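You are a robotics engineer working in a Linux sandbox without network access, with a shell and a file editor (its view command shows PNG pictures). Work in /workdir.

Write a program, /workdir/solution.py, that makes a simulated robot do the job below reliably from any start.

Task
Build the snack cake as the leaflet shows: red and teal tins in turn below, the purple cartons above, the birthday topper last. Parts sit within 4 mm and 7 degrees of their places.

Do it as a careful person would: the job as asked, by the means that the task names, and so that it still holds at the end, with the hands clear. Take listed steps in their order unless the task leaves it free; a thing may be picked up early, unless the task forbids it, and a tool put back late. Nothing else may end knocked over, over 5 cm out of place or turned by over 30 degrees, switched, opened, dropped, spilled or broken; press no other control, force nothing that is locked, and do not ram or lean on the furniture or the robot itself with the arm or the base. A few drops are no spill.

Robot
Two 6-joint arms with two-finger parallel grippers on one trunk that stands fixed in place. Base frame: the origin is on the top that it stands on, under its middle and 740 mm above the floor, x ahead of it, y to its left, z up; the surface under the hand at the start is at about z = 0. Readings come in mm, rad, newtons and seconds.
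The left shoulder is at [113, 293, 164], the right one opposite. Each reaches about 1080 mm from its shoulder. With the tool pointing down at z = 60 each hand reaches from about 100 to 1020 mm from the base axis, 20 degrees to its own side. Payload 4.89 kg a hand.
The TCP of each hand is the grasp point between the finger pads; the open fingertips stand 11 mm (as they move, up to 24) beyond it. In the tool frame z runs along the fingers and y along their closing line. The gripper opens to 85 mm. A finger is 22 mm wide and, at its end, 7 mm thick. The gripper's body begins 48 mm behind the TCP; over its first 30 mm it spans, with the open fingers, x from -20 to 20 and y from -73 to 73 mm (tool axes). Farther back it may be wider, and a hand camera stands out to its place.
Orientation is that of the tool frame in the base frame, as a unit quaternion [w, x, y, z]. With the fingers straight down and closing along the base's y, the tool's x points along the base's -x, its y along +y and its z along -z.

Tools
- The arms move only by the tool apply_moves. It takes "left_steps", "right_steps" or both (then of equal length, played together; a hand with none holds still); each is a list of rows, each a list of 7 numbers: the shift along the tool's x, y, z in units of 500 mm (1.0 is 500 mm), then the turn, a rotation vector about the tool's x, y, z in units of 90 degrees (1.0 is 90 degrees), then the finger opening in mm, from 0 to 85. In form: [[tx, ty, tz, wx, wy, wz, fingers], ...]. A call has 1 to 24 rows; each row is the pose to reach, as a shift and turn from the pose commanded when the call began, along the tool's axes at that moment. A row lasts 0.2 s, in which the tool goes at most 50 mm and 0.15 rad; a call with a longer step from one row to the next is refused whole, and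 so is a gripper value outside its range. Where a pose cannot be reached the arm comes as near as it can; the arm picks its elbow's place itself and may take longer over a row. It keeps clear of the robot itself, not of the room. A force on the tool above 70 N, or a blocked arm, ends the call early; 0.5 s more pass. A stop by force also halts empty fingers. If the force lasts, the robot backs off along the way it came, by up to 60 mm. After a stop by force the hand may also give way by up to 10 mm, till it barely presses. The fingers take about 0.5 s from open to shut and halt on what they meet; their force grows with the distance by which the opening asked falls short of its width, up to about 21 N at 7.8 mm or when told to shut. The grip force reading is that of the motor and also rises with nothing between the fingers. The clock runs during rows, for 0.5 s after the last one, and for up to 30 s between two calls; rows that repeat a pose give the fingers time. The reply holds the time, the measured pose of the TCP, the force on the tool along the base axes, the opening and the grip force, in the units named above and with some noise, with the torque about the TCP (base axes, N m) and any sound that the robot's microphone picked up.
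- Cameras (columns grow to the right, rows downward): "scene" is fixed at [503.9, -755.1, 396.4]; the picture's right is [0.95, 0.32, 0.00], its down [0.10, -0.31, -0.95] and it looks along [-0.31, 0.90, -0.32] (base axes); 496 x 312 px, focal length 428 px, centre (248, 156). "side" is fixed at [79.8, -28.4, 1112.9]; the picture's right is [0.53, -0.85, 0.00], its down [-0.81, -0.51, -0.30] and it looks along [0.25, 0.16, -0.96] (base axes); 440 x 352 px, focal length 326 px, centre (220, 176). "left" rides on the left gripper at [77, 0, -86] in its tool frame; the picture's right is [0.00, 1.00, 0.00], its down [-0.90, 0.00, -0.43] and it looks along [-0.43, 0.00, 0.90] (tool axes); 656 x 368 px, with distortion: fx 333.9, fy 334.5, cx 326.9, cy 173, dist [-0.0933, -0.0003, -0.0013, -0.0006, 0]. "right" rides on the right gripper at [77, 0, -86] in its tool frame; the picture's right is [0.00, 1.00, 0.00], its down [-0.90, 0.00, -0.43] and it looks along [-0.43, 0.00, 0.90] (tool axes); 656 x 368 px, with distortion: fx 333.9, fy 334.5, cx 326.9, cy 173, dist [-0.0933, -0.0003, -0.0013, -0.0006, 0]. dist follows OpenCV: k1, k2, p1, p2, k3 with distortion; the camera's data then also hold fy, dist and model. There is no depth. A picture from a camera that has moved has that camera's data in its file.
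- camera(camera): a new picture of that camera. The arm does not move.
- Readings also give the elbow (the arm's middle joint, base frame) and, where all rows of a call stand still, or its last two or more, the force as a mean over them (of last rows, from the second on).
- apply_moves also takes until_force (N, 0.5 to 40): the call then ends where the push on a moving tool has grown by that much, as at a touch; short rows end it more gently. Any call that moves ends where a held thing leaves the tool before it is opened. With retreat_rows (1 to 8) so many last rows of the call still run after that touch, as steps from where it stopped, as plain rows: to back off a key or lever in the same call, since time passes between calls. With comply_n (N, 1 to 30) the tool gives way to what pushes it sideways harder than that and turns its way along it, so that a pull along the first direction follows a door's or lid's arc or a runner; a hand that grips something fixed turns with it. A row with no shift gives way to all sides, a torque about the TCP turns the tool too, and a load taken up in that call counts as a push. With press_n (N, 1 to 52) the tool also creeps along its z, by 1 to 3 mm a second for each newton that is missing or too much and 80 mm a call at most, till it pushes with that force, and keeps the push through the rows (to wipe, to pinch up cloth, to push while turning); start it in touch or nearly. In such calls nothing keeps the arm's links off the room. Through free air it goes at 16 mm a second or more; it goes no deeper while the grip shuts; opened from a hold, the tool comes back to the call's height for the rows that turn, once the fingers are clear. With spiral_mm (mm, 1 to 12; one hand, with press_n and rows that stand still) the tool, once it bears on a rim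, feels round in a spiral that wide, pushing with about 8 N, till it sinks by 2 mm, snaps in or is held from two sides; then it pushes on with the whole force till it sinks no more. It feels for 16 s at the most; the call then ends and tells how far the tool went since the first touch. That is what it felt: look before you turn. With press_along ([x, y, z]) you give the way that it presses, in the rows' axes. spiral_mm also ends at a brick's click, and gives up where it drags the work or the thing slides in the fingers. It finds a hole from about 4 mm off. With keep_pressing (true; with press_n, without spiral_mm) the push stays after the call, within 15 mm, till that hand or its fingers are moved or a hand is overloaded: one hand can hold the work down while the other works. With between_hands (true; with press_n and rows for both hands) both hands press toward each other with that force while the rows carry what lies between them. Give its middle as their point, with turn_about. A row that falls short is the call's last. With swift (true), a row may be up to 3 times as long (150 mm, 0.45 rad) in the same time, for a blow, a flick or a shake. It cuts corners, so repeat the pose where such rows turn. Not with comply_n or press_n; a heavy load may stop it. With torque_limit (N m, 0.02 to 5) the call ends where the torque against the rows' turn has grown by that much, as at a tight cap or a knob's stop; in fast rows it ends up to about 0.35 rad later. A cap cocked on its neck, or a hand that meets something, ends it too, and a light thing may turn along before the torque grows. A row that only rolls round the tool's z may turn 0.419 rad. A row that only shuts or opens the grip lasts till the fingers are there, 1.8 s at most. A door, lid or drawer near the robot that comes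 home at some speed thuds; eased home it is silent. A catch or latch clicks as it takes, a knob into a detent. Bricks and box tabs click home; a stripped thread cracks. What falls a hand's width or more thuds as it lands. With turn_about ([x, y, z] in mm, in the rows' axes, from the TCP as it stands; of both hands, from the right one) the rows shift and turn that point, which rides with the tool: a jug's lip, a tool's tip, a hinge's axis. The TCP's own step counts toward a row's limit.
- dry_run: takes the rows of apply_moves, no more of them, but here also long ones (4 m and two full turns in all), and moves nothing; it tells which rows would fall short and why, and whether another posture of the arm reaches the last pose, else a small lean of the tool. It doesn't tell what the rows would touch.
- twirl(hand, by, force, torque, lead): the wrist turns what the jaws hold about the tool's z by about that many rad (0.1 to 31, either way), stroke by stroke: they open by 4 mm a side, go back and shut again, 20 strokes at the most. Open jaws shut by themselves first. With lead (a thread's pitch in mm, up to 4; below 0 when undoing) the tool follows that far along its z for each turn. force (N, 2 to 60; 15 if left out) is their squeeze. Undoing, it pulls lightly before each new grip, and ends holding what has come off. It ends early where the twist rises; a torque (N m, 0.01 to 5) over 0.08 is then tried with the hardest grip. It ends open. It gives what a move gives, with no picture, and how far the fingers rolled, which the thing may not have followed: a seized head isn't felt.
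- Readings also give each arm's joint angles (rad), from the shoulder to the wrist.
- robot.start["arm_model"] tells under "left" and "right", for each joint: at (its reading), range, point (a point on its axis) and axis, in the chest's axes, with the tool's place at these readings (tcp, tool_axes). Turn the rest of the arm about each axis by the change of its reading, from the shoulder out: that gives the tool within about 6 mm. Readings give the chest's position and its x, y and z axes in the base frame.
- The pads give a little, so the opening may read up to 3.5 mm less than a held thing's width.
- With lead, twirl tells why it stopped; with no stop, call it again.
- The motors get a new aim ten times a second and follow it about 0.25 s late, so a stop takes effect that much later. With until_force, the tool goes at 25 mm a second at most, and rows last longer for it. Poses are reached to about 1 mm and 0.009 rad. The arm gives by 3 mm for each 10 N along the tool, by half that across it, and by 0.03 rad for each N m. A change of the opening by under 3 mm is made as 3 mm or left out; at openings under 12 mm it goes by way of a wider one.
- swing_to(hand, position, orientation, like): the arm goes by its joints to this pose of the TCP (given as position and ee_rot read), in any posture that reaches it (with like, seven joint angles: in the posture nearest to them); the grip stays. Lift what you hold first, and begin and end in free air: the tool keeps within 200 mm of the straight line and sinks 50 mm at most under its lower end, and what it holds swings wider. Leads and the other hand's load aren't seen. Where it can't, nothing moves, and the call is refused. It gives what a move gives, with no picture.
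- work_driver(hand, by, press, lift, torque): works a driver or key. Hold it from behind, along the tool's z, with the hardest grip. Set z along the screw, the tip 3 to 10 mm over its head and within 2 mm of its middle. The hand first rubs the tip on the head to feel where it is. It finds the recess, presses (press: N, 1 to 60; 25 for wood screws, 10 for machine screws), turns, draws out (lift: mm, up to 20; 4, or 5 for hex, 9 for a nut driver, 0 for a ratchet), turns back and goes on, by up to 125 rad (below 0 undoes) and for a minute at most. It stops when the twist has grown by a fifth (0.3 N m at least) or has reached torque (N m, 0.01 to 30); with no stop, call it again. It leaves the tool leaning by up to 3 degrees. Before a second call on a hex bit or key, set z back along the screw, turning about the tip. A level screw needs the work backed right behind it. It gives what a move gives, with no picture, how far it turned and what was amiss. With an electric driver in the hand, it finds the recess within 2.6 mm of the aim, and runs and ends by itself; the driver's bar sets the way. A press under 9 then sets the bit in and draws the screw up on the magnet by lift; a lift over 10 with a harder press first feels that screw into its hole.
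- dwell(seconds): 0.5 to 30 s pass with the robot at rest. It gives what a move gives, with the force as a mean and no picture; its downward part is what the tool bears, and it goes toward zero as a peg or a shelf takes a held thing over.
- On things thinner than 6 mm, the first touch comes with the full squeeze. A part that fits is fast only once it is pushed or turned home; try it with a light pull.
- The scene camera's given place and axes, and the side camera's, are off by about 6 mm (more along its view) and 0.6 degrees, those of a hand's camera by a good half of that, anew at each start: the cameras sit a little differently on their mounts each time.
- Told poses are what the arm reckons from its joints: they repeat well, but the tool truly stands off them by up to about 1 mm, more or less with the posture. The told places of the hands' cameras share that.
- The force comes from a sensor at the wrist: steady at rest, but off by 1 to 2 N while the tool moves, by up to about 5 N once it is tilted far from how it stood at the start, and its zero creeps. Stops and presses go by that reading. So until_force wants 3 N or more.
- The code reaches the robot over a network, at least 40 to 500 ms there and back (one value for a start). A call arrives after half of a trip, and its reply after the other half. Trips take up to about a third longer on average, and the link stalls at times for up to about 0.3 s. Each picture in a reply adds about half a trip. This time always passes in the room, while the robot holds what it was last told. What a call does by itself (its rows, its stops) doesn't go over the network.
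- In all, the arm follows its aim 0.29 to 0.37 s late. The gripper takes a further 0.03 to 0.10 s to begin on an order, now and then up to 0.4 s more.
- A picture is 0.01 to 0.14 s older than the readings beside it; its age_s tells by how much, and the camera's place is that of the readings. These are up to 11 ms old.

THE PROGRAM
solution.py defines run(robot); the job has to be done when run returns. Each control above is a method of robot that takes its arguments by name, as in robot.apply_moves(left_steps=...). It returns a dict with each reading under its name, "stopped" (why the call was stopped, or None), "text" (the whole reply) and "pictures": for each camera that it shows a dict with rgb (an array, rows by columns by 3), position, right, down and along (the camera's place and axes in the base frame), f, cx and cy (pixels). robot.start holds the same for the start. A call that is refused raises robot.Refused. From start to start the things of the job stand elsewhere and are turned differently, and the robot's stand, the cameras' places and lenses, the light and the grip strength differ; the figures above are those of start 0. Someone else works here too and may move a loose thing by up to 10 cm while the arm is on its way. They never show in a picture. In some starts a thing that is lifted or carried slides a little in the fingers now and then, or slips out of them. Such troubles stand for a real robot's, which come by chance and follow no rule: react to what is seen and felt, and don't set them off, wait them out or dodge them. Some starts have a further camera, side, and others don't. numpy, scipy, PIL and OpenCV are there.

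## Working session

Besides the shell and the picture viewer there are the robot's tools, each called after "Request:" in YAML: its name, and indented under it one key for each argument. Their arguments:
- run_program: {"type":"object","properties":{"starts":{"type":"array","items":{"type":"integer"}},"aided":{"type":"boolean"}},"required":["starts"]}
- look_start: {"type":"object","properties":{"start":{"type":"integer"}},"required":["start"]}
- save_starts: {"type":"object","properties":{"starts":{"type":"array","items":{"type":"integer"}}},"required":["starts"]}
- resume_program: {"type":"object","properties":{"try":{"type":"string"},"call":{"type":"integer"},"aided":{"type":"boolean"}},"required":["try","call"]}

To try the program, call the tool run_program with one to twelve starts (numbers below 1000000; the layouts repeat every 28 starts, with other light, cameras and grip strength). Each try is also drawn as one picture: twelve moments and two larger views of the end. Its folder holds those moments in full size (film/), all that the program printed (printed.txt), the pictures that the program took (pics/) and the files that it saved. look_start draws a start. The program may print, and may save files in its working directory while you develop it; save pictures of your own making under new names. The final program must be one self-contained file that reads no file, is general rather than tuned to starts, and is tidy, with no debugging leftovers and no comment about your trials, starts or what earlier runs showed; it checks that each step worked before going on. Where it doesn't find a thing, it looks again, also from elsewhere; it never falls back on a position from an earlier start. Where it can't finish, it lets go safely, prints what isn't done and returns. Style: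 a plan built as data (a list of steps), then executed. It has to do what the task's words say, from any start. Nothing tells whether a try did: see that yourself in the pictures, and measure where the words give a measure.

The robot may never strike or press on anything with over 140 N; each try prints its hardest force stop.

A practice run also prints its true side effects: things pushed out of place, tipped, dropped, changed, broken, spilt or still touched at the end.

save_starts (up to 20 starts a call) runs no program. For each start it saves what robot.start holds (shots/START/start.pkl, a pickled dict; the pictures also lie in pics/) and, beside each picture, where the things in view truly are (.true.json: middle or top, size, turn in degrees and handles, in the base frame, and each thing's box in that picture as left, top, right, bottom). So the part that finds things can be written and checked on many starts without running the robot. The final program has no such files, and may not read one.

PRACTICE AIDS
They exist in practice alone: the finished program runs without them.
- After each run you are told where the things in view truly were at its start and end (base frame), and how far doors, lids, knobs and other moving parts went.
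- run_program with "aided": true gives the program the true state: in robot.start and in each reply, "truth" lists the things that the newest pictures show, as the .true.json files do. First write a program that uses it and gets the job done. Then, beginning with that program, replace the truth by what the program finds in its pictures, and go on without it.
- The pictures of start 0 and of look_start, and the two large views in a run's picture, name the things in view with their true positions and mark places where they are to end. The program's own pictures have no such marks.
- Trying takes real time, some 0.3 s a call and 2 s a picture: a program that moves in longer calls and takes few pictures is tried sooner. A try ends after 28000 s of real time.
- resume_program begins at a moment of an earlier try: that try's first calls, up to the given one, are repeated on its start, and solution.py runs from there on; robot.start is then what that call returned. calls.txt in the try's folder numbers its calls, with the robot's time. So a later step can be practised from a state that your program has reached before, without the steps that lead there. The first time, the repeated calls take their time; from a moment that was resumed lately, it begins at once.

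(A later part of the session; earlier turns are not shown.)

```bash
cd /workdir; ls; wc -l src/*.py dev/*.py; cat build.sh; cat src/00_head.py src/10_maths.py src/20_parts.py
```

```text
__pycache__
build.sh
dev
pics
runs
shots
solution.py
src
start0
    12 src/00_head.py
    57 src/10_maths.py
   143 src/20_parts.py
   116 src/30_body.py
   261 src/40_vision.py
   114 src/45_find.py
   300 src/50_arm.py
    67 src/60_grips.py
   166 src/70_cell.py
    27 src/80_plan.py
   279 src/90_build.py
    11 dev/a.py
    33 dev/explib.py
   118 dev/geo0.py
    25 dev/kin0.py
    21 dev/lay.py
    33 dev/load.py
     9 dev/near.py
    28 dev/ortho.py
     7 dev/r_head.py
    13 dev/sdata.py
    17 dev/t2.py
    11 dev/t_cam.py
    11 dev/t_dry.py
    21 dev/t_find.py
    19 dev/t_fit.py
    13 dev/t_miss.py
    45 dev/t_plan.py
    22 dev/t_self.py
    20 dev/util.py
    15 dev/why.py
    42 dev/x_aid.py
    20 dev/x_dry.py
    30 dev/x_house.py
    22 dev/x_mast.py
    23 dev/x_sq.py
    14 dev/x_sq2.py
     3 dev/x_survey.py
  2188 total
#!/bin/bash
# usage: build.sh [extra dev file]; joins src/*.py (and the extra file) into solution.py
cd /workdir
python - "$@" <<'P'
import glob,sys
parts=[open(f).read().strip('\n') for f in sorted(glob.glob('src/[0-9]*.py'))+sys.argv[1:]]
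open('solution.py','w').write('\n\n\n'.join(parts)+'\n')
P
python -m py_compile solution.py && wc -l solution.py
"""Builds the snack cake that the leaflet shows."""
import copy
import heapq
import itertools
import math
from dataclasses import dataclass, field, replace

import cv2
import numpy as np
from numpy.linalg import norm
from scipy import ndimage
from scipy.spatial.transform import Rotation
# ---------------------------------------------------------------- poses

UP = np.array([0.0, 0.0, 1.0])


def spin(axis, degrees):
    return Rotation.from_euler(axis, degrees, degrees=True).as_matrix()


def pose(at=(0, 0, 0), turn=None):
    """A 4 x 4 pose from a place (mm) and a rotation matrix."""
    T = np.eye(4)
    T[:3, 3] = at
    if turn is not None:
        T[:3, :3] = turn
    return T


def inverse(T):
    return pose(-T[:3, :3].T @ T[:3, 3], T[:3, :3].T)


def carried(T, points):
    return points @ T[:3, :3].T + T[:3, 3]


def shifted(T, by):
    return pose(T[:3, 3] + by, T[:3, :3])


def nudged(T, delta):
    """T shifted by delta[:3] and turned about its own origin by delta[3:]."""
    return pose(T[:3, 3] + delta[:3], Rotation.from_rotvec(delta[3:]).as_matrix() @ T[:3, :3])


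def change(A, B):
    """The nudge that takes pose A to pose B."""
    return np.r_[B[:3, 3] - A[:3, 3], Rotation.from_matrix(B[:3, :3] @ A[:3, :3].T).as_rotvec()]


def between(A, B, step=8.0):
    """Poses along the straight way from A to B, both included."""
    delta = change(A, B)
    count = int(max(norm(delta[:3]), 150 * norm(delta[3:])) / step) + 1
    return [nudged(A, delta * k / count) for k in range(count + 1)]


def heading(T):
    return math.degrees(math.atan2(T[1, 0], T[0, 0]))


def lean(T):
    return math.degrees(math.acos(np.clip(T[2, 2], -1, 1)))


def wrapped(angle, period=360.0):
    return (angle + period / 2) % period - period / 2
# ---------------------------------------------------------------- shapes of the things

@dataclass(eq=False)
class Solid:
    """A box, or a cylinder along its own z; with a bore it is an open socket."""
    round: bool
    half: np.ndarray
    frame: np.ndarray
    paint: tuple = ("dark", "dark")
    bore: np.ndarray = None

    def moved(self, T):
        return Solid(self.round, self.half, T @ self.frame, self.paint, self.bore)

    def distance(self, points):
        """Signed distance of points from the filled solid."""
        p = np.abs((points - self.frame[:3, 3]) @ self.frame[:3, :3])
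        if self.round:
            d = np.stack([np.hypot(p[:, 0], p[:, 1]) - self.half[0], p[:, 2] - self.half[2]], 1)
        else:
            d = p - self.half
        return norm(np.maximum(d, 0), axis=1) + np.minimum(d.max(1), 0)

    def skin(self, step=12.0):
        """Points on the outline of the solid."""
        x, y, z = (np.linspace(-h, h, int(2 * h / step) + 2) for h in self.half)
        if self.round:
            angles = np.linspace(0, 2 * np.pi, int(6.3 * self.half[0] / step) + 4, endpoint=False)
            ring = self.half[0] * np.c_[np.cos(angles), np.sin(angles)]
        else:
            ring = [(a, b) for a in x for b in y if abs(a) == x[-1] or abs(b) == y[-1]]
        return carried(self.frame, np.array([(a, b, c) for a, b in ring for c in z]))


def box(width, depth, z0, z1, paint="dark", at=None, bore=None, is_round=False):
    frame = (pose() if at is None else at) @ pose((0, 0, (z0 + z1) / 2))
    paint = (paint, paint) if isinstance(paint, str) else paint
    bore = None if bore is None else np.array([*bore, z1 - z0]) / 2
    return Solid(is_round, np.array([width, depth, z1 - z0]) / 2, frame, paint, bore)


def drum(diameter, z0, z1, paint="dark", at=None, bore=None):
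    return box(diameter, diameter, z0, z1, paint, at, bore and (bore, bore), True)


def around(radius, angle, z=0.0):
    return pose(turn=spin("z", angle)) @ pose((radius, 0, z))


@dataclass(eq=False)
class Kind:
    """A sort of thing. Its frame lies in the middle of its foot, z up.

    looks: its coloured solids; hull: the solids that hands keep clear of;
    tell: the solid by whose colour it is found;
    period: the turn about z after which it looks the same (0: any);
    holds: (turn of the closing line from y, width, height of the pads' middle);
    rests: the poses, besides upright, in which it can lie on the table;
    tilt: the hand's lean about its closing line that shows the held thing best;
    faced: it has a front that should keep facing the same way;
    soft: a hard grip would dent it;
    foot: the height of its frame as it stands ready.
    """
    name: str
    looks: list
    hull: list
    tell: Solid
    period: float
    holds: tuple = ()
    rests: tuple = ()
    tilt: float = 0.0
    faced: bool = False
    soft: bool = False
    foot: float = 0.0


def on_side(axis, degrees, half_width, half_length):
    return pose((0, 0, half_width), spin(axis, degrees)) @ pose((0, 0, -half_length))


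def tin(colour):
    looks = [drum(41.4, 0, 10, "white"), drum(41.4, 10, 76.5, colour),
             drum(41.4, 76.5, 82.7, "white"), drum(41.7, 82.7, 89, colour)]
    return Kind(colour + " tin", looks, [drum(42, 0, 89)], drum(42, 10, 89, colour), 0,
                ((0, 42, 75),), (on_side("y", 90, 21, 44.5),), soft=True)


DISC = ("gold", "pink")
TIN_ANGLES, CARTON_ANGLES = range(0, 360, 60), range(0, 360, 90)
TOPPER_DISC = pose((0, 0, 72), spin("x", 90))
SHEET = pose(turn=spin("y", 27)) @ pose((2, 0, 0))

BOARD = Kind(
    "board",
    [drum(199.6, 0, 16, DISC), box(39, 39, 16, 38.3, "white", bore=(31.4, 31.4))]
    + [drum(49.4, 16, 28.3, "white", around(68, a), 43.3) for a in TIN_ANGLES],
    [drum(200, 0, 16), drum(186, 16, 28), box(39, 39, 16, 38)],
    drum(200, 12, 16, "gold"), 180)
PILLAR = Kind(
    "pillar", [box(30, 30, 0, 91, "white"), box(15.8, 15.8, 91, 101, "wood")],
    [box(30, 30, 0, 91), box(16, 16, 91, 104)], box(16, 16, 91, 103, "wood"), 90,
    ((0, 30, 76),), (on_side("y", 90, 15, 52),))
RED_TIN, TEAL_TIN = tin("red"), tin("teal")
MIDDLE_TIER = Kind(
    "middle tier",
    [drum(144, 0, 6, DISC), box(26, 26, 6, 70, "white"), box(15.8, 15.8, 70, 80, "wood")]
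    + [box(27.1, 43.3, 6, 16.1, "white", around(50, a), (21.3, 37.1)) for a in CARTON_ANGLES],
    [drum(144, 0, 6), box(26, 26, 6, 70), box(16, 16, 70, 83)]
    + [box(27, 43, 6, 16, at=around(50, a)) for a in CARTON_ANGLES],
    drum(144, 2, 6, "gold"), 90, ((0, 26, 52),))
CARTON = Kind(
    "carton", [box(35.7, 19.6, 0, 62, "purple")], [box(36, 20, 0, 62)],
    box(36, 20, 0, 62, "purple"), 180, ((0, 20, 48), (90, 36, 48)),
    (on_side("y", 90, 18, 31), on_side("x", 90, 10, 31)), soft=True)
TOP_TIER = Kind(
    "top tier", [drum(92, 0, 6, DISC), box(26, 26, 6, 21, "white"), drum(19.8, 21, 44.3, "pink")],
    [drum(92, 0, 6), box(26, 26, 6, 21), drum(20, 21, 44)], drum(92, 2, 6, "gold"), 90,
    ((0, 26, 27),))
TOPPER = Kind(
    "topper", [drum(63.8, -2.3, 2.3, "yellow", TOPPER_DISC), drum(5, 0, 41, "wood")],
    [drum(64, -2.5, 2.5, at=TOPPER_DISC), drum(5, 0, 41)],
    drum(64, -2.5, 2.5, "gold", TOPPER_DISC), 180, ((0, 5, 84),), tilt=-30, faced=True, foot=5)
HOLDER = Kind("holder", [box(60, 50, 0, 30, "wood")], [box(60, 50, 0, 30)], None, 180)
LEAFLET = Kind(
    "leaflet", [box(2, 420, 0, 297, "paper", SHEET)],
    [box(6, 424, 0, 299, at=SHEET), box(120, 424, 0, 140, at=pose((135, 0, 0)))],
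    box(2, 420, 0, 297, "paper", SHEET), 360)


@dataclass(eq=False)
class Thing:
    kind: Kind
    pose: np.ndarray

    def solids(self, which):
        return [s.moved(self.pose) for s in getattr(self.kind, which)]


def assembly(parts):
    """The kind of a board with parts on it; these are things in the board's frame."""
    return replace(BOARD, name="cake", period=360,
                   looks=[solid for part in parts for solid in part.solids("looks")],
                   hull=[solid for part in parts for solid in part.solids("hull")])
```

```bash
cd /workdir; cat src/30_body.py src/50_arm.py
```

```text
# ---------------------------------------------------------------- the robot's body

UPPER_ARM, FOREARM, WRIST_OFFSET, WRIST_LINK, HAND_LENGTH = 425.0, 392.0, 134.0, 100.0, 242.0
TOOL_DOWN = np.diag([-1.0, 1.0, -1.0])
CAMERA = pose((76.8, 0, -87.1), spin("y", -25.486) @ spin("z", 90))
WIDE_OPEN, PAD_LENGTH = 85.0, 37.5
SHOULDER, UPPER, LOWER, WRIST, HAND = range(5)
RODS = np.array([(SHOULDER, 60, 4), (SHOULDER, 87, 3), (UPPER, 52, 9), (UPPER, 84, 3),
                 (LOWER, 64, 3), (LOWER, 42, 10), (LOWER, 54, 3),
                 (WRIST, 48, 4), (WRIST, 46, 5), (WRIST, 43, 5)])
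ROD_LIMBS, ROD_RADII, ROD_BEADS = RODS.T
MAST = drum(66, 40, 700, at=pose((0, 0, 90), spin("y", -15)))
MAST_FOOT = [drum(100, 0, 47), drum(84, 47, 80), box(182, 52, 78, 100, at=pose((-26, 0, 0))),
             drum(46, 0, 40, at=pose((0, 0, 90), spin("y", -15)))]


def fingertip(gap):
    """How far the fingertips stand beyond the TCP at this opening."""
    return min(24.0, math.sqrt(57.15 ** 2 - (gap / 2 - 4.9) ** 2) - 32.0)


def hand_beads(gap):
    """Spheres (x, y, z, radius; tool frame) that cover the hand."""
    tip, inner = fingertip(gap), gap / 2
    knuckle, elbow = np.array([inner + 26, tip - 47]), np.array([57 + gap / 10, -62 - gap / 3.5])
    finger = [(x, inner + y, tip - z, 0) for x in (-11, -4, 4, 11)
              for y, z in ((0, 0), (7, 0), (13, 7), (0, 12), (13, 20), (0, 25), (14, 33))]
    for x in (-7, 7):
        finger += [(x, inner + 8, tip - 43, 7), (x, inner + 17, tip - 45, 7)]
        finger += [(x, *(knuckle + (elbow - knuckle) * k / 4), 8) for k in range(5)]
        finger += [(1.7 * x, (inner + 21) / 2, (tip - 125) / 2, 8)]
    body = [(0, y, z, 21) for y in (-22, 0, 22) for z in (-68, -88)]
    body += [(0, 0, -122, 42), (80, 0, -98, 22), (55, 0, -112, 12), (-43, 0, -94, 18),
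             (-43, 0, -110, 18)]
    return np.array(finger + [(x, -y, z, r) for x, y, z, r in finger] + body, float)


def finger_solids(gap):
    """The fingers as they stand in the hand camera's way (tool frame)."""
    tip, solids = fingertip(gap), []
    for side in (-1, 1):
        solids += [box(24, 14, tip - 40, tip + 1, at=pose((0, side * (gap / 2 + 6.5), 0))),
                   box(40, 44, tip - 80, tip - 37, at=pose((0, side * (gap / 2 + 15), 0)))]
    return solids


def rod_distance(points, a, b):
    """Distance of points (n, m, 3) from the segments a-b (n, 3)."""
    p, d = points - a[:, None], (b - a)[:, None]
    t = np.clip((p * d).sum(2) / (d * d).sum(2), 0, 1)
    return norm(p - t[..., None] * d, axis=2)


class Linkage:
    """Kinematics of one arm; the left one is the mirror image of the right one."""

    def __init__(self, model, chest):
        self.shoulder = np.array(model["point"][0]) + chest
        self.mirror = np.array([1.0, model["axis"][0][2], 1.0])
        self.limits = np.delete(np.array(model["range"]), 2, 0) + (0.04, -0.04)
        at = pose((*self.shoulder[:2], 0))
        self.foot = [drum(186, 0, 100, at=at), drum(164, 100, 245, at=at)]
        self.berth = drum(440, 100, 700, at=at)

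    def joints(self, poses):
        """Joint angles (n, 6) for tool poses; rows of nan where there are none."""
        T = np.asarray(poses).reshape(-1, 4, 4)
        R = T[:, :3, :3] * self.mirror * self.mirror[:, None]
        wrist = (T[:, :3, 3] - self.shoulder) * self.mirror - HAND_LENGTH * R[:, :, 2]
        with np.errstate(invalid="ignore"):
            radial = np.sqrt(wrist[:, 0] ** 2 + wrist[:, 1] ** 2 - WRIST_OFFSET ** 2)
            pan = np.arctan2(wrist[:, 1], wrist[:, 0]) - np.arctan2(WRIST_OFFSET, radial)
            c, s, R = np.cos(pan)[:, None], np.sin(pan)[:, None], R @ TOOL_DOWN
            x, y, z = c * R[:, 0] + s * R[:, 1], c * R[:, 1] - s * R[:, 0], R[:, 2]
            pitch, roll = np.arctan2(x[:, 2], z[:, 2]), np.arcsin(-y[:, 2])
            out = radial - WRIST_LINK * np.cos(pitch)
            up = wrist[:, 2] + WRIST_LINK * np.sin(pitch)
            bend = np.arccos((out ** 2 + up ** 2 - UPPER_ARM ** 2 - FOREARM ** 2)
                             / (2 * UPPER_ARM * FOREARM))
            lift = np.arctan2(out, up) - np.arctan2(FOREARM * np.sin(bend),
                                                    UPPER_ARM + FOREARM * np.cos(bend))
        q = np.c_[pan, lift, bend, lift + bend - pitch, np.pi / 2 - roll,
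                  -np.arctan2(y[:, 0], y[:, 1])]
        fine = ((q > self.limits[:, 0]) & (q < self.limits[:, 1])).all(1)
        q[~(fine & (bend > 0.3) & (abs(roll) < 1.15) & (radial > 50))] = np.nan
        return q

    def layout(self, q):
        """Tool poses (n, 4, 4) and the ends of the arm's rods (n, 10, 2, 3) for joint angles."""
        pan, lift, bend, wrist1, wrist2, wrist3 = np.atleast_2d(q).T[:, :, None]
        pitch = lift + bend - wrist1
        out = np.c_[np.cos(pan), np.sin(pan), 0 * pan]
        side = np.cross(UP, out)
        R = Rotation.from_euler("z", pan) * Rotation.from_euler(
            "YXZ", np.c_[pitch, np.pi / 2 - wrist2, -wrist3])
        R = R.as_matrix() @ TOOL_DOWN
        elbow = UPPER_ARM * (np.sin(lift) * out + np.cos(lift) * UP)
        wrist = elbow + FOREARM * (np.sin(lift + bend) * out + np.cos(lift + bend) * UP)
        ahead, knee = np.cos(pitch) * out - np.sin(pitch) * UP, wrist + WRIST_OFFSET * side
        hub, along = knee + WRIST_LINK * ahead, R[:, :, 2]
        upper = [136 * side + share * elbow for share in (0, 0.14, 0.86, 1)]
        lower = [7 * side + elbow + share * (wrist - elbow) for share in (0, 0.2, 0.85, 1)]
        rods = [(38 * side, upper[0]), *zip(upper, upper[1:]), *zip(lower, lower[1:]),
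                (wrist + 40 * side, knee), (knee - 10 * ahead, knee + 110 * ahead),
                (hub - 30 * along, hub + 100 * along)]
        T = np.tile(np.eye(4), (len(R), 1, 1))
        T[:, :3, :3] = R * self.mirror * self.mirror[:, None]
        T[:, :3, 3] = (hub + HAND_LENGTH * along) * self.mirror + self.shoulder
        return T, np.array(rods).transpose(2, 0, 1, 3) * self.mirror + self.shoulder


def rod_beads(rods):
    """Centres (n, m, 3), radii and limbs of spheres that cover the rods."""
    rod = np.repeat(np.arange(len(RODS)), ROD_BEADS)
    t = np.concatenate([np.linspace(0, 1, n) for n in ROD_BEADS])[:, None]
    return rods[:, rod, 0] * (1 - t) + rods[:, rod, 1] * t, ROD_RADII[rod], ROD_LIMBS[rod]
# ---------------------------------------------------------------- moving the arms

ROOM_FROM, ROOM_TO = np.array([-330, -720, -99]), np.array([672, 1100, 690])
TRAVEL_ROOM, SNUG_ROOM, CLUTTER_HEIGHT = 14.0, 2.0, 102.0
LIMB_ROOM, SELF_ROOM = np.array([2.0, 4, 10, 10]), 12.0
FIRM_SQUEEZE, SOFT_SQUEEZE, FELT = 8.0, 3.0, 0.35
JOINT_WEIGHTS = np.array([50, 40, 30, 20, 20, 8])
AIM_GRAIN = np.array([0.6, 0.6, 0.6, 0.005, 0.005, 0.005])


class Trouble(Exception):
    """Something did not go as it should; the message says what."""


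def nearest(solids, centres, radii, cap=40.0):
    """Distance, up to cap, of spheres (n, m, 3) with radii (m) from the nearest solid."""
    points, radii = centres.reshape(-1, 3), np.tile(radii, len(centres))
    gaps = np.full(len(points), cap)
    for solid in solids:
        extent = abs(solid.frame[:3, :3]) @ solid.half + cap
        near = np.flatnonzero(abs(points[:, 2] - solid.frame[2, 3]) < extent[2] + radii)
        near = near[(abs(points[near, :2] - solid.frame[:2, 3]) - extent[:2]).max(1) < radii[near]]
        gaps[near] = np.minimum(gaps[near], solid.distance(points[near]) - radii[near])
    return gaps.reshape(centres.shape[:2])


def stretch(start, goal):
    """Close-set postures on the joints' straight way from start to goal."""
    return np.linspace(start, goal, int(abs(goal - start) @ JOINT_WEIGHTS) + 2)


def rod(a, b, radius):
    x, y, z = b - a
    turn = Rotation.from_euler("ZY", (math.atan2(y, x), math.atan2(math.hypot(x, y), z)))
    return drum(2 * radius, -radius, norm(b - a) + radius, at=pose(a, turn.as_matrix()))


class Arm:
    """One arm with its hand and camera. While it carries load, grip is the load's pose in it."""

    def __init__(self, cell, side):
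        self.cell, self.side = cell, side
        self.linkage = Linkage(cell.reading["arm_model"][side], cell.reading["chest position"])
        self.camera, self.views, self.misses = Camera(), [], []
        self.aim, self.opening, self.span = self.pose, WIDE_OPEN, WIDE_OPEN
        self.load = self.grip = None

    def read(self, name):
        return np.array(self.cell.reading[f"{self.side}_{name}"], float)

    @property
    def pose(self):
        turn = Rotation.from_quat(np.roll(self.read("ee_rot"), -1))
        return pose(self.read("position"), turn.as_matrix())

    @property
    def joints(self):
        return np.delete(self.read("joint angles"), 2)

    @property
    def gap(self):
        return float(np.clip(self.read("finger_gap"), 0, WIDE_OPEN))

    @property
    def other(self):
        return next(arm for arm in self.cell.arms if arm.side != self.side)

    def solids(self, q):
        tools, rods = self.linkage.layout(q)
        return ([rod(*ends, radius + SELF_ROOM) for ends, radius in zip(rods[0], ROD_RADII)]
                + [box(190, 180, -150, 35, at=tools[0] @ pose((20, 0, 0)))])

    def room(self, q, gap=None, cargo=None, ignore=None, alone=False, floor=0.0):
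        """For each posture: the room between the hand, with its cargo points, and the things.

        It is negative where the arm would come too near anything else, or can't get there.
        With alone, the other arm is taken to have made way.
        """
        result, real = np.full(len(q), -99.0), ~np.isnan(q).any(1)
        if not real.any():
            return result
        tools, rods = self.linkage.layout(q[real])
        centres, radii, limb = rod_beads(rods)
        hand = hand_beads(self.span if gap is None else gap)
        if cargo is not None:
            hand = np.vstack([hand, np.c_[cargo, np.zeros(len(cargo))]])
        placed = hand[:, :3] @ tools[:, :3, :3].transpose(0, 2, 1) + tools[:, None, :3, 3]
        centres, radii = np.hstack([centres, placed]), np.r_[radii, hand[:, 3]]
        limb = np.r_[limb, np.full(len(hand), HAND)]
        things = [solid for thing in self.cell.things if thing not in (ignore, self.load)
                  for solid in thing.solids("hull")]
        gaps = np.minimum(nearest(things, centres, radii),
                          centres[..., 2] - radii - floor * (limb == HAND))
        spare = [gaps[:, limb < HAND] - LIMB_ROOM[limb[limb < HAND]],
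                 np.minimum(centres - ROOM_FROM, ROOM_TO - centres).min(2) - radii]
        other = self.other.linkage.foot + (
            [self.other.linkage.berth] if alone else self.other.solids(self.other.joints))
        for body, far in ((self.cell.fixtures + other, limb >= UPPER), (self.linkage.foot, limb >= WRIST)):
            spare.append(nearest(body, centres[:, far], radii[far]) - SELF_ROOM)
        for k in np.flatnonzero(ROD_LIMBS < WRIST):
            far = limb >= max(ROD_LIMBS[k] + 2, WRIST)
            apart = rod_distance(centres[:, far], rods[:, k, 0], rods[:, k, 1])
            spare.append(apart - radii[far] - ROD_RADII[k] - SELF_ROOM)
        spare = np.hstack(spare).min(1)
        result[real] = np.where(spare < 0, spare, gaps[:, limb == HAND].min(1))
        return result

    def cargo(self):
        if self.load is None:
            return None
        return carried(self.grip, np.vstack([s.skin() for s in self.load.kind.hull]))

    def travel_room(self, q):
        """The room for travelling, which is done above anything that may stand on the table."""
        return self.room(q, cargo=self.cargo(), floor=CLUTTER_HEIGHT)

    def advance(self, start, goal):
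        """The postures on the joints' straight way from start to goal, as far as it is free."""
        q = stretch(start, goal)
        room = self.travel_room(q)
        escape = room[0] - 1 + np.arange(len(q)) if room[0] < 0 else np.inf
        blocked = room < np.minimum(TRAVEL_ROOM, escape)
        blocked |= np.isnan(self.linkage.joints(self.linkage.layout(q)[0])).any(1)
        return q[:blocked.argmax()] if blocked.any() else q

    def joins(self, start, goal):
        way = self.advance(start, goal)
        return len(way) > 0 and np.allclose(way[-1], goal)

    def detour(self, starts, goals):
        """Postures that lead from one of starts to one of goals, by two growing random trees."""
        rng, trees = np.random.default_rng(0), ([[q] for q in starts], [[q] for q in goals])

        def grow(tree, target):
            path = min(tree, key=lambda p: abs(p[-1] - target) @ JOINT_WEIGHTS)
            way = self.advance(path[-1], target)
            if len(way) > 1:
                tree.append(path + [way[-1] if np.allclose(way[-1], target) else way[len(way) // 2]])
                return tree[-1]
            return path

        for k in range(300):
            target = starts[-1] + rng.random(6) * (goals[-1] - starts[-1]) + rng.normal(0, 0.4, 6)
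            one = grow(trees[k % 2], target)
            two = grow(trees[1 - k % 2], one[-1])
            if np.allclose(one[-1], two[-1]):
                path = (one + two[-2::-1])[::-1 if k % 2 else 1]
                for index in range(len(path) - 2, 0, -1):
                    if self.joins(path[index - 1], path[index + 1]):
                        del path[index]
                return path
        raise Trouble(f"the {self.side} arm has no free way")

    def exits(self, start):
        """Postures straight above or else behind a pose, from which the hand can travel."""
        for way, cargo in ((UP, None), (-start[:3, 2], self.cargo())):
            q = self.linkage.joints([shifted(start, far * way) for far in range(0, 330, 10)])
            room = self.room(q, cargo=cargo)
            passable = np.cumprod((room >= np.minimum(SNUG_ROOM, room[0] - 1 + np.arange(len(q))))
                                  & (room > -99)) > 0
            free = q[passable & (self.travel_room(q) >= TRAVEL_ROOM)]
            if len(free):
                return free
        return q[:1] if -99 < room[0] < 0 else q[:0]

    def free_pans(self):
        """The range through which the shoulder can turn without brushing a thing."""
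        q = np.tile(self.joints, (120, 1))
        q[:, 0] = np.linspace(*self.linkage.limits[0], len(q))
        centres, radii, limb = rod_beads(self.linkage.layout(q)[1])
        things = [solid for thing in self.cell.things for solid in thing.solids("hull")]
        low = limb == SHOULDER
        shut = q[nearest(things, centres[:, low], radii[low]).min(1) < LIMB_ROOM[SHOULDER], 0]
        now = self.joints[0]
        return max(shut[shut < now - 0.06], default=-9), min(shut[shut > now + 0.06], default=9)

    def route(self, start, goal):
        """Legs between two poses: straight out, across by the joints, and straight in."""
        starts, goals = self.exits(start), self.exits(goal)
        if not (len(starts) and len(goals)):
            raise Trouble(f"the {self.side} arm can't reach")
        heights = [self.linkage.layout(q)[0][:, 2, 3] for q in (starts, goals)]
        for height in (0, max(heights[0][0], heights[1][0]), 220, 270, 320, 360):
            path = [q[abs(z - height).argmin()] for q, z in zip((starts, goals), heights)]
            if self.joins(*path):
                break
        else:
            path = self.detour(starts[::3], goals[::3])
        legs = [list(self.linkage.layout(stretch(a, b))[0]) for a, b in zip(path, path[1:])]
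        return [between(start, legs[0][0]), *legs, between(legs[-1][-1], goal)]

    def play(self, poses, **options):
        """Runs one row for each pose; returns why the call was stopped, if it was."""
        steps = [change(pose(), inverse(self.aim) @ T) for T in poses]
        rows = [[*map(float, np.r_[s[:3] / 500, s[3:] / (np.pi / 2)]), max(float(self.opening), 0.0)]
                for s in steps]
        self.cell.reading = self.cell.robot.apply_moves(**{self.side + "_steps": rows}, **options)
        stopped = self.cell.reading["stopped"]
        self.aim = self.pose if stopped or "press_n" in options else poses[-1]
        return stopped

    def follow(self, legs, pace=42.0, **options):
        """Goes along legs of close-set poses, coming to rest at the end of each."""
        rows, last = [], self.aim
        for leg in legs:
            if len(leg) < 2 or abs(change(leg[0], leg[-1]) * (1, 1, 1, 99, 99, 99)).max() < 0.01:
                continue
            for here, ahead in zip(leg, leg[1:]):
                step = change(last, ahead)
                if norm(step[:3]) > pace or norm(step[3:]) > 0.14:
                    rows, last = rows + [here], here
            rows, last = rows + [leg[-1]] * 3, leg[-1]
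        for k in range(0, len(rows), 21):
            stopped = self.play(rows[k:k + 21], **options)
            if stopped:
                raise Trouble(f"the {self.side} arm was stopped: {stopped}")
        off = change(self.pose, self.aim)
        self.aim = nudged(self.pose, np.clip(off, -AIM_GRAIN, AIM_GRAIN))
        if norm(off[:3]) > 4 or norm(off[3:]) > 0.04:
            self.misses.append(last)
            raise Trouble(f"the {self.side} arm fell short")

    def go(self, goal):
        self.follow(self.route(self.aim, goal))

    def open_among(self, poses):
        return np.array(poses)[self.travel_room(self.linkage.joints(poses)) >= TRAVEL_ROOM]

    def go_to_any(self, goals):
        """Goes to the first of the poses that is free and has a free way."""
        for goal in self.open_among(goals)[:4]:
            try:
                legs = self.route(self.aim, goal)
            except Trouble:
                continue
            return self.follow(legs)
        raise Trouble(f"the {self.side} arm has no free place to go")

    def make_way(self, poses):
        """Goes up and aside if it is near where the other arm will be at these tool poses."""
        busy = self.other.linkage.joints([*poses, self.other.aim])
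        busy = busy[~np.isnan(busy).any(1)]
        busy = [*busy, *(busy + np.roll(busy, 1, 0)) / 2]
        solids = [solid for q in busy for solid in self.other.solids(q)]
        out = 90 * np.sign(self.linkage.shoulder[1])
        goals = [pose((*self.linkage.shoulder[:2], 330)) @ around(radius, out * share)
                 @ pose(turn=TOOL_DOWN) for radius in (400, 500) for share in np.arange(-0.2, 1.1, 0.15)]
        q = np.vstack([self.joints, self.linkage.joints(goals)])
        centres, radii, _ = rod_beads(self.linkage.layout(np.nan_to_num(q))[1])
        hand = np.array([T[:3, 3] for T in [self.aim] + goals])[:, None]
        apart = nearest(solids, np.hstack([centres, hand]), np.r_[radii, 100], 150).min(1)
        merit = apart - 30 * abs(q - q[0])[:, 0]
        if apart[0] < 120 and np.nanmax(merit[1:]) > merit[0]:
            self.go_to_any([goals[k] for k in np.argsort(-merit[1:])])

    def glide(self, goal, pace=25.0, **options):
        self.follow([between(self.aim, goal, min(8.0, pace / 2))], pace, **options)

    def fingers(self, opening):
        self.opening = opening
        self.play([self.aim] * 2)
        self.span = self.gap

    def close_on(self, width, soft):
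        """Grips what is between the fingers; a soft thing is touched first, then squeezed."""
        if soft:
            for under in (1.0, 1.3, 1.6, 2.0, 2.4, 2.8):
                self.fingers(width - under)
                log("touch", self.gap, self.read("grasp_force"))
                if self.read("grasp_force") > FELT:
                    self.fingers(self.opening - SOFT_SQUEEZE)
                    break
                self.fingers(width + 4)
        else:
            self.fingers(width - FIRM_SQUEEZE)
        log("gap", self.gap, self.read("grasp_force"))
        if not self.holds() or abs(self.gap + 1 - width) > 3.5:
            raise Trouble("the fingers did not close on it")

    def holds(self):
        return self.read("grasp_force") > 1.5 and self.gap > max(self.opening, 0) + 0.5

    def outlook(self):
        """A view with nothing but the fingers in it, to judge where to look from."""
        picture = self.cell.robot.start["pictures"][self.side]
        return View(picture, self.camera, self.gap, np.zeros((0, 4)))

    def look(self):
        """Takes a picture with this hand's camera."""
        beads = []
        for arm in self.cell.arms:
            centres, radii, _ = rod_beads(arm.linkage.layout(arm.joints)[1])
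            beads.append(np.c_[centres[0], radii + 8])
        hand = hand_beads(self.other.gap)
        beads.append(np.c_[carried(self.other.pose, hand[:, :3]), hand[:, 3] + 8])
        picture = self.cell.robot.camera(camera=self.side)["pictures"][self.side]
        self.views.append(View(picture, self.camera, self.gap, np.vstack(beads)))
        if self.load:
            self.load.pose = self.views[-1].tool @ self.grip
        return self.views[-1]
```

```bash
cd /workdir; cat src/60_grips.py src/70_cell.py src/80_plan.py
```

```text
# ---------------------------------------------------------------- choosing grips

SPARE_OPENING = 14.0


@dataclass
class Grasp:
    """A way to take a thing: tool is the tool's pose in the thing's frame."""
    cost: float
    arm: Arm
    thing: Thing
    tool: np.ndarray
    width: float
    seat: np.ndarray = None


def alike(kind):
    """The turns about its z that leave a kind looking the same."""
    return [pose(turn=spin("z", a)) for a in range(0, 360, int(kind.period) or 15)]


def holds(kind, tilt):
    """(cost, tool pose in the thing's frame, width) of the holds with this tilt, either way."""
    for (turn, width, height), lean_by, back in itertools.product(
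            kind.holds, {tilt, -tilt}, (0, 5, 10)):
        tool = pose((0, 0, height), spin("z", turn) @ TOOL_DOWN @ spin("y", lean_by))
        tool = tool @ pose((0, 0, PAD_LENGTH / 2 - fingertip(width) - back))
        yield (tilt + 3 * abs(lean_by - kind.tilt)) / 15 + back / 5, tool, width


def strain(arm, tools, width, thing, pans):
    """How awkward it is to stand at each tool pose and to work the fingers there."""
    tools = np.array(tools)
    q = arm.linkage.joints(tools)
    q[(q[:, 0] < pans[0]) | (q[:, 0] > pans[1])] = np.nan
    room = arm.room(q, width + SPARE_OPENING, alone=True)
    left = room >= SNUG_ROOM
    room[left] = np.minimum(room[left], arm.room(q[left], width, ignore=thing, alone=True))
    cost = 12 / np.maximum(room, 1) + (q[:, 5] / 2.2) ** 4 + (q[:, 2] - 1.8) ** 2
    cost += np.maximum(-tools[:, 1, 3] * np.sign(arm.linkage.shoulder[1]), 0) / 150
    for miss in arm.misses:
        cost += 20 * (norm((tools - miss)[:, :3] * (1, 1, 1, 0.02), axis=(1, 2)) < 0.8)
    return np.where(room >= SNUG_ROOM, cost, np.inf)


def grasps(arms, thing, seat):
    """The ways for one of the arms to take a thing and to set it on seat, the best first."""
    kind, found = thing.kind, []
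    turns, pans = alike(kind), {arm: arm.free_pans() for arm in arms}
    swing = np.array([[abs(wrapped(heading(seat @ b) - heading(thing.pose @ a))) for b in turns]
                      for a in turns])
    swing = swing / 180 + 20 * kind.faced * (swing > 90)
    for tilt in range(0, 90, 15):
        for (cost, tool, width), arm in itertools.product(holds(kind, tilt), arms):
            taking = strain(arm, [thing.pose @ t @ tool for t in turns], width, thing, pans[arm])
            if taking.min() == np.inf:
                continue
            setting = strain(arm, [seat @ t @ tool for t in turns], width, None, pans[arm])
            total = cost + taking[:, None] + setting + swing
            a, b = np.unravel_index(total.argmin(), total.shape)
            if total[a, b] < np.inf:
                found.append(Grasp(total[a, b], arm, thing, turns[a] @ tool, width,
                                   seat @ turns[b] @ inverse(turns[a])))
        found.sort(key=lambda grasp: grasp.cost)
        while found and found[0].cost < 3 + min(cost for cost, _, _ in holds(kind, tilt + 15)):
            yield found.pop(0)
    yield from found
# ---------------------------------------------------------------- looking at the table

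STAND = Kind("mast foot", MAST_FOOT, MAST_FOOT, None, 360)
UNSEEN = Kind("unseen", [], [box(240, 1700, 0, 285, at=pose((580, 200, 0)))], None, 360)


def aimed(point, distance, slant, turn):
    """The tool pose whose camera has point in its clearest part, slant off the vertical."""
    looking = spin("z", turn) @ TOOL_DOWN @ spin("y", 16 - slant)
    ray = spin("y", -16) @ UP
    return pose(point - looking @ (CAMERA[:3, 3] + distance * ray), looking)


class Cell:
    """The robot, and what it knows of the things on the table.

    lost lists the things that have to be found: their kind, and where they last were if known.
    """

    def __init__(self, robot, kinds):
        self.robot, self.reading = robot, robot.start
        self.things, self.lost = [Thing(STAND, pose())], [Thing(kind, None) for kind in kinds]
        self.fixtures = [MAST] + [drum(100, -50, 50, at=pose(picture["position"]))
                                  for name, picture in robot.start["pictures"].items()
                                  if name not in ("left", "right")]
        self.arms = [Arm(self, side) for side in ("left", "right")]
        self.random = np.random.default_rng(0)

    def all(self, kind):
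        return [thing for thing in self.things if thing.kind is kind]

    def nearest_arm(self, point):
        return min(self.arms, key=lambda arm: norm(arm.linkage.shoulder - point))

    def lose(self, thing):
        self.things.remove(thing)
        self.lost.append(thing)

    def detect(self, views, fallen):
        """Finds lost things in the views, the large ones first."""
        absent = []
        for thing in sorted(self.lost, key=lambda t: -t.kind.tell.half.max()):
            found = thing.kind not in absent and find(thing.kind, views, self.things, fallen)
            if not found:
                absent.append(thing.kind)
                continue
            thing.pose = found.pose
            self.lost.remove(thing)
            self.things.append(thing)
            if thing.kind is TOPPER and lean(thing.pose) < 20:
                self.things = [other for other in self.things if other.kind is not HOLDER]
                self.things.append(Thing(HOLDER, shifted(thing.pose, -TOPPER.foot * UP)))

    def scout(self, spots, interest):
        """Takes the picture that shows most of the interesting spots; lowers their interest."""
        offers = []
        for arm in self.arms:
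            low, high = np.clip(arm.free_pans(), *np.clip(arm.linkage.limits[0], -1.6, 1.1))
            q = self.random.uniform((low, -0.8, 1.2, -0.7, 1.05, -2.4), (high, 0.4, 2.3, 0.7, 2.1, 2.4), (500, 6))
            q[:, 3] += q[:, 1] + q[:, 2]
            outlook = arm.outlook()
            for goal in arm.open_among(arm.linkage.layout(q)[0])[:120]:
                shown = outlook.imagined(goal).clarity(spots)
                travel = abs(arm.linkage.joints(goal)[0] - arm.joints) @ JOINT_WEIGHTS
                offers.append((shown @ interest / (400 + travel), arm, goal, shown))
        for _, arm, goal, shown in sorted(offers, key=lambda offer: -offer[0])[:12]:
            try:
                legs = arm.route(arm.aim, goal)
            except Trouble:
                continue
            arm.follow(legs)
            view = arm.look()
            interest *= 1 - 0.7 * view.clarity(spots) - 0.2 * shown
            return view
        raise Trouble("there is no place to look from")

    def survey(self):
        """The first look round. The shoulders stay put, as a thing may stand in their way."""
        unseen, spots = Thing(UNSEEN, pose()), table_grid(25)
        limits = [arm.linkage.limits.copy() for arm in self.arms]
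        self.things.append(unseen)
        for arm in self.arms:
            arm.linkage.limits[0] = arm.joints[0] + (-0.03, 0.03)
        hands = np.mean([arm.aim[:3, 3] for arm in self.arms], 0) * (0.5, 1, 0)
        interest = np.exp(-(norm((spots - hands) * (1.5, 1, 0), axis=1) / 700) ** 2)
        views = []
        for count in (8, 3, 3):
            views += [self.scout(spots, interest) for _ in range(count)]
            for arm in self.arms:
                arm.camera.balance(arm.views or [arm.look()])
            self.things.remove(unseen)
            self.detect(views, False)
            self.things.append(unseen)
            if not self.lost:
                break
        if self.all(LEAFLET):
            self.things.remove(unseen)
        for arm, saved in zip(self.arms, limits):
            arm.linkage.limits = saved

    def search(self):
        """Looks for the lost things, first where they last were and then all over the table."""
        spots, views = table_grid(25), []
        interest = np.full(len(spots), 0.01)
        for thing in self.lost:
            if thing.pose is not None:
                interest += 1 / (1 + (norm((spots - thing.pose[:3, 3])[:, :2], axis=1) / 130) ** 4)
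        for count in (1, 1, 2, 3, 4, 4):
            views += [self.scout(spots, interest) for _ in range(count)]
            for view in views[-count:]:
                self.review(view)
            self.detect(views[-8:], True)
            if not self.lost:
                return
        raise Trouble("can't find the " + " or the ".join(thing.kind.name for thing in self.lost))

    def review(self, view, near=None):
        """Notes which parts have left their places, and measures those near a point anew."""
        for thing in list(self.things):
            if not thing.kind.holds or any(thing is arm.load for arm in self.arms):
                continue
            if near is not None and norm((thing.pose[:3, 3] - near)[:2]) < 150:
                trial = copy.copy(thing)
                share, count = fit([trial], [view], [t for t in self.things if t is not thing], reach=14)
                log("  see", thing.kind.name, (share, count), change(thing.pose, trial.pose))
                if share > 0.5 and count > 30:
                    thing.pose = trial.pose
                    continue
            if is_gone(thing, view, self.things):
                log("gone", thing.kind.name, thing.pose[:3, 3])
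                self.lose(thing)

    def vantage(self, arm, thing, near):
        """A picture of a thing from a pose above near that shows much of it."""
        offsets = itertools.product((0, -50, 50, 110), (0, -60, 60, -120, 120), (0, 40, 90, 130))
        ahead = spin("z", heading(near @ pose(turn=spin("z", 90))) - 90)
        goals, merits = arm.open_among([shifted(near, ahead @ by) for by in offsets]), []
        outlook = arm.outlook()
        for goal in goals:
            if arm.load:
                arm.load.pose = goal @ arm.grip
            points = outlook.imagined(goal).edges(thing, self.things)[0]
            merits.append(math.log(len(points) + 1) - norm(change(near, goal)[:3]) / 150)
        arm.go_to_any(goals[np.argsort(merits)[::-1]])
        return arm.look()

    def calibrate(self, arm):
        """Learns how a camera sits on its hand, by turning the hand over a large part."""
        large = [t for t in self.things if t.kind.tell in (BOARD.tell, MIDDLE_TIER.tell)]
        target = min(large, key=lambda t: abs(norm(t.pose[:3, 3] - arm.linkage.shoulder) - 520))
        x, y, _ = target.pose[:3, 3] - arm.linkage.shoulder
        above = target.pose[:3, 3] + 145 * UP
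        goals = [pose(above + rise * UP, spin("z", math.degrees(math.atan2(y, x)) + turn) @ TOOL_DOWN)
                 for turn, rise in ((0, 110), (-115, 0), (0, 0), (115, 0))]
        arm.other.make_way(goals)
        views = []
        for goal in goals:
            try:
                arm.go_to_any([shifted(goal, rise * UP) for rise in (0, 40, 80)])
                views.append(arm.look())
            except Trouble as trouble:
                log("no look", trouble)
        for reach in (8, 5):
            score = fit(large + self.all(TOP_TIER), views + arm.views[:4], self.things, ON_TABLE / 2,
                        reach=reach, mount_slack=MOUNT_SLACK)
        log("mount", arm.side, score, np.round(change(pose(), arm.camera.mount) * (1, 1, 1, 1e3, 1e3, 1e3), 1))
# ---------------------------------------------------------------- the plan

@dataclass(eq=False)
class Step:
    """Set a part on its base. seat: its pose in the base's frame; depth: how far it goes in.

    Steps of one stage may come in any order. Once it sits, part is the part in the board's frame.
    """
    stage: int
    kind: Kind
    base: Kind
    seat: np.ndarray
    depth: float
    part: Thing = None


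def make_plan():
    return [
        Step(1, PILLAR, BOARD, pose(16 * UP), 22),
        *(Step(2, TEAL_TIN if k % 2 else RED_TIN, BOARD, around(68, angle, 16), 12)
          for k, angle in enumerate(TIN_ANGLES)),
        Step(3, MIDDLE_TIER, PILLAR, pose(91 * UP), 13),
        *(Step(4, CARTON, MIDDLE_TIER, around(50, angle, 6) @ around(0, 90), 10)
          for angle in CARTON_ANGLES),
        Step(5, TOP_TIER, MIDDLE_TIER, pose(70 * UP), 13),
        Step(6, TOPPER, TOP_TIER, pose(21 * UP), 23),
    ]
```

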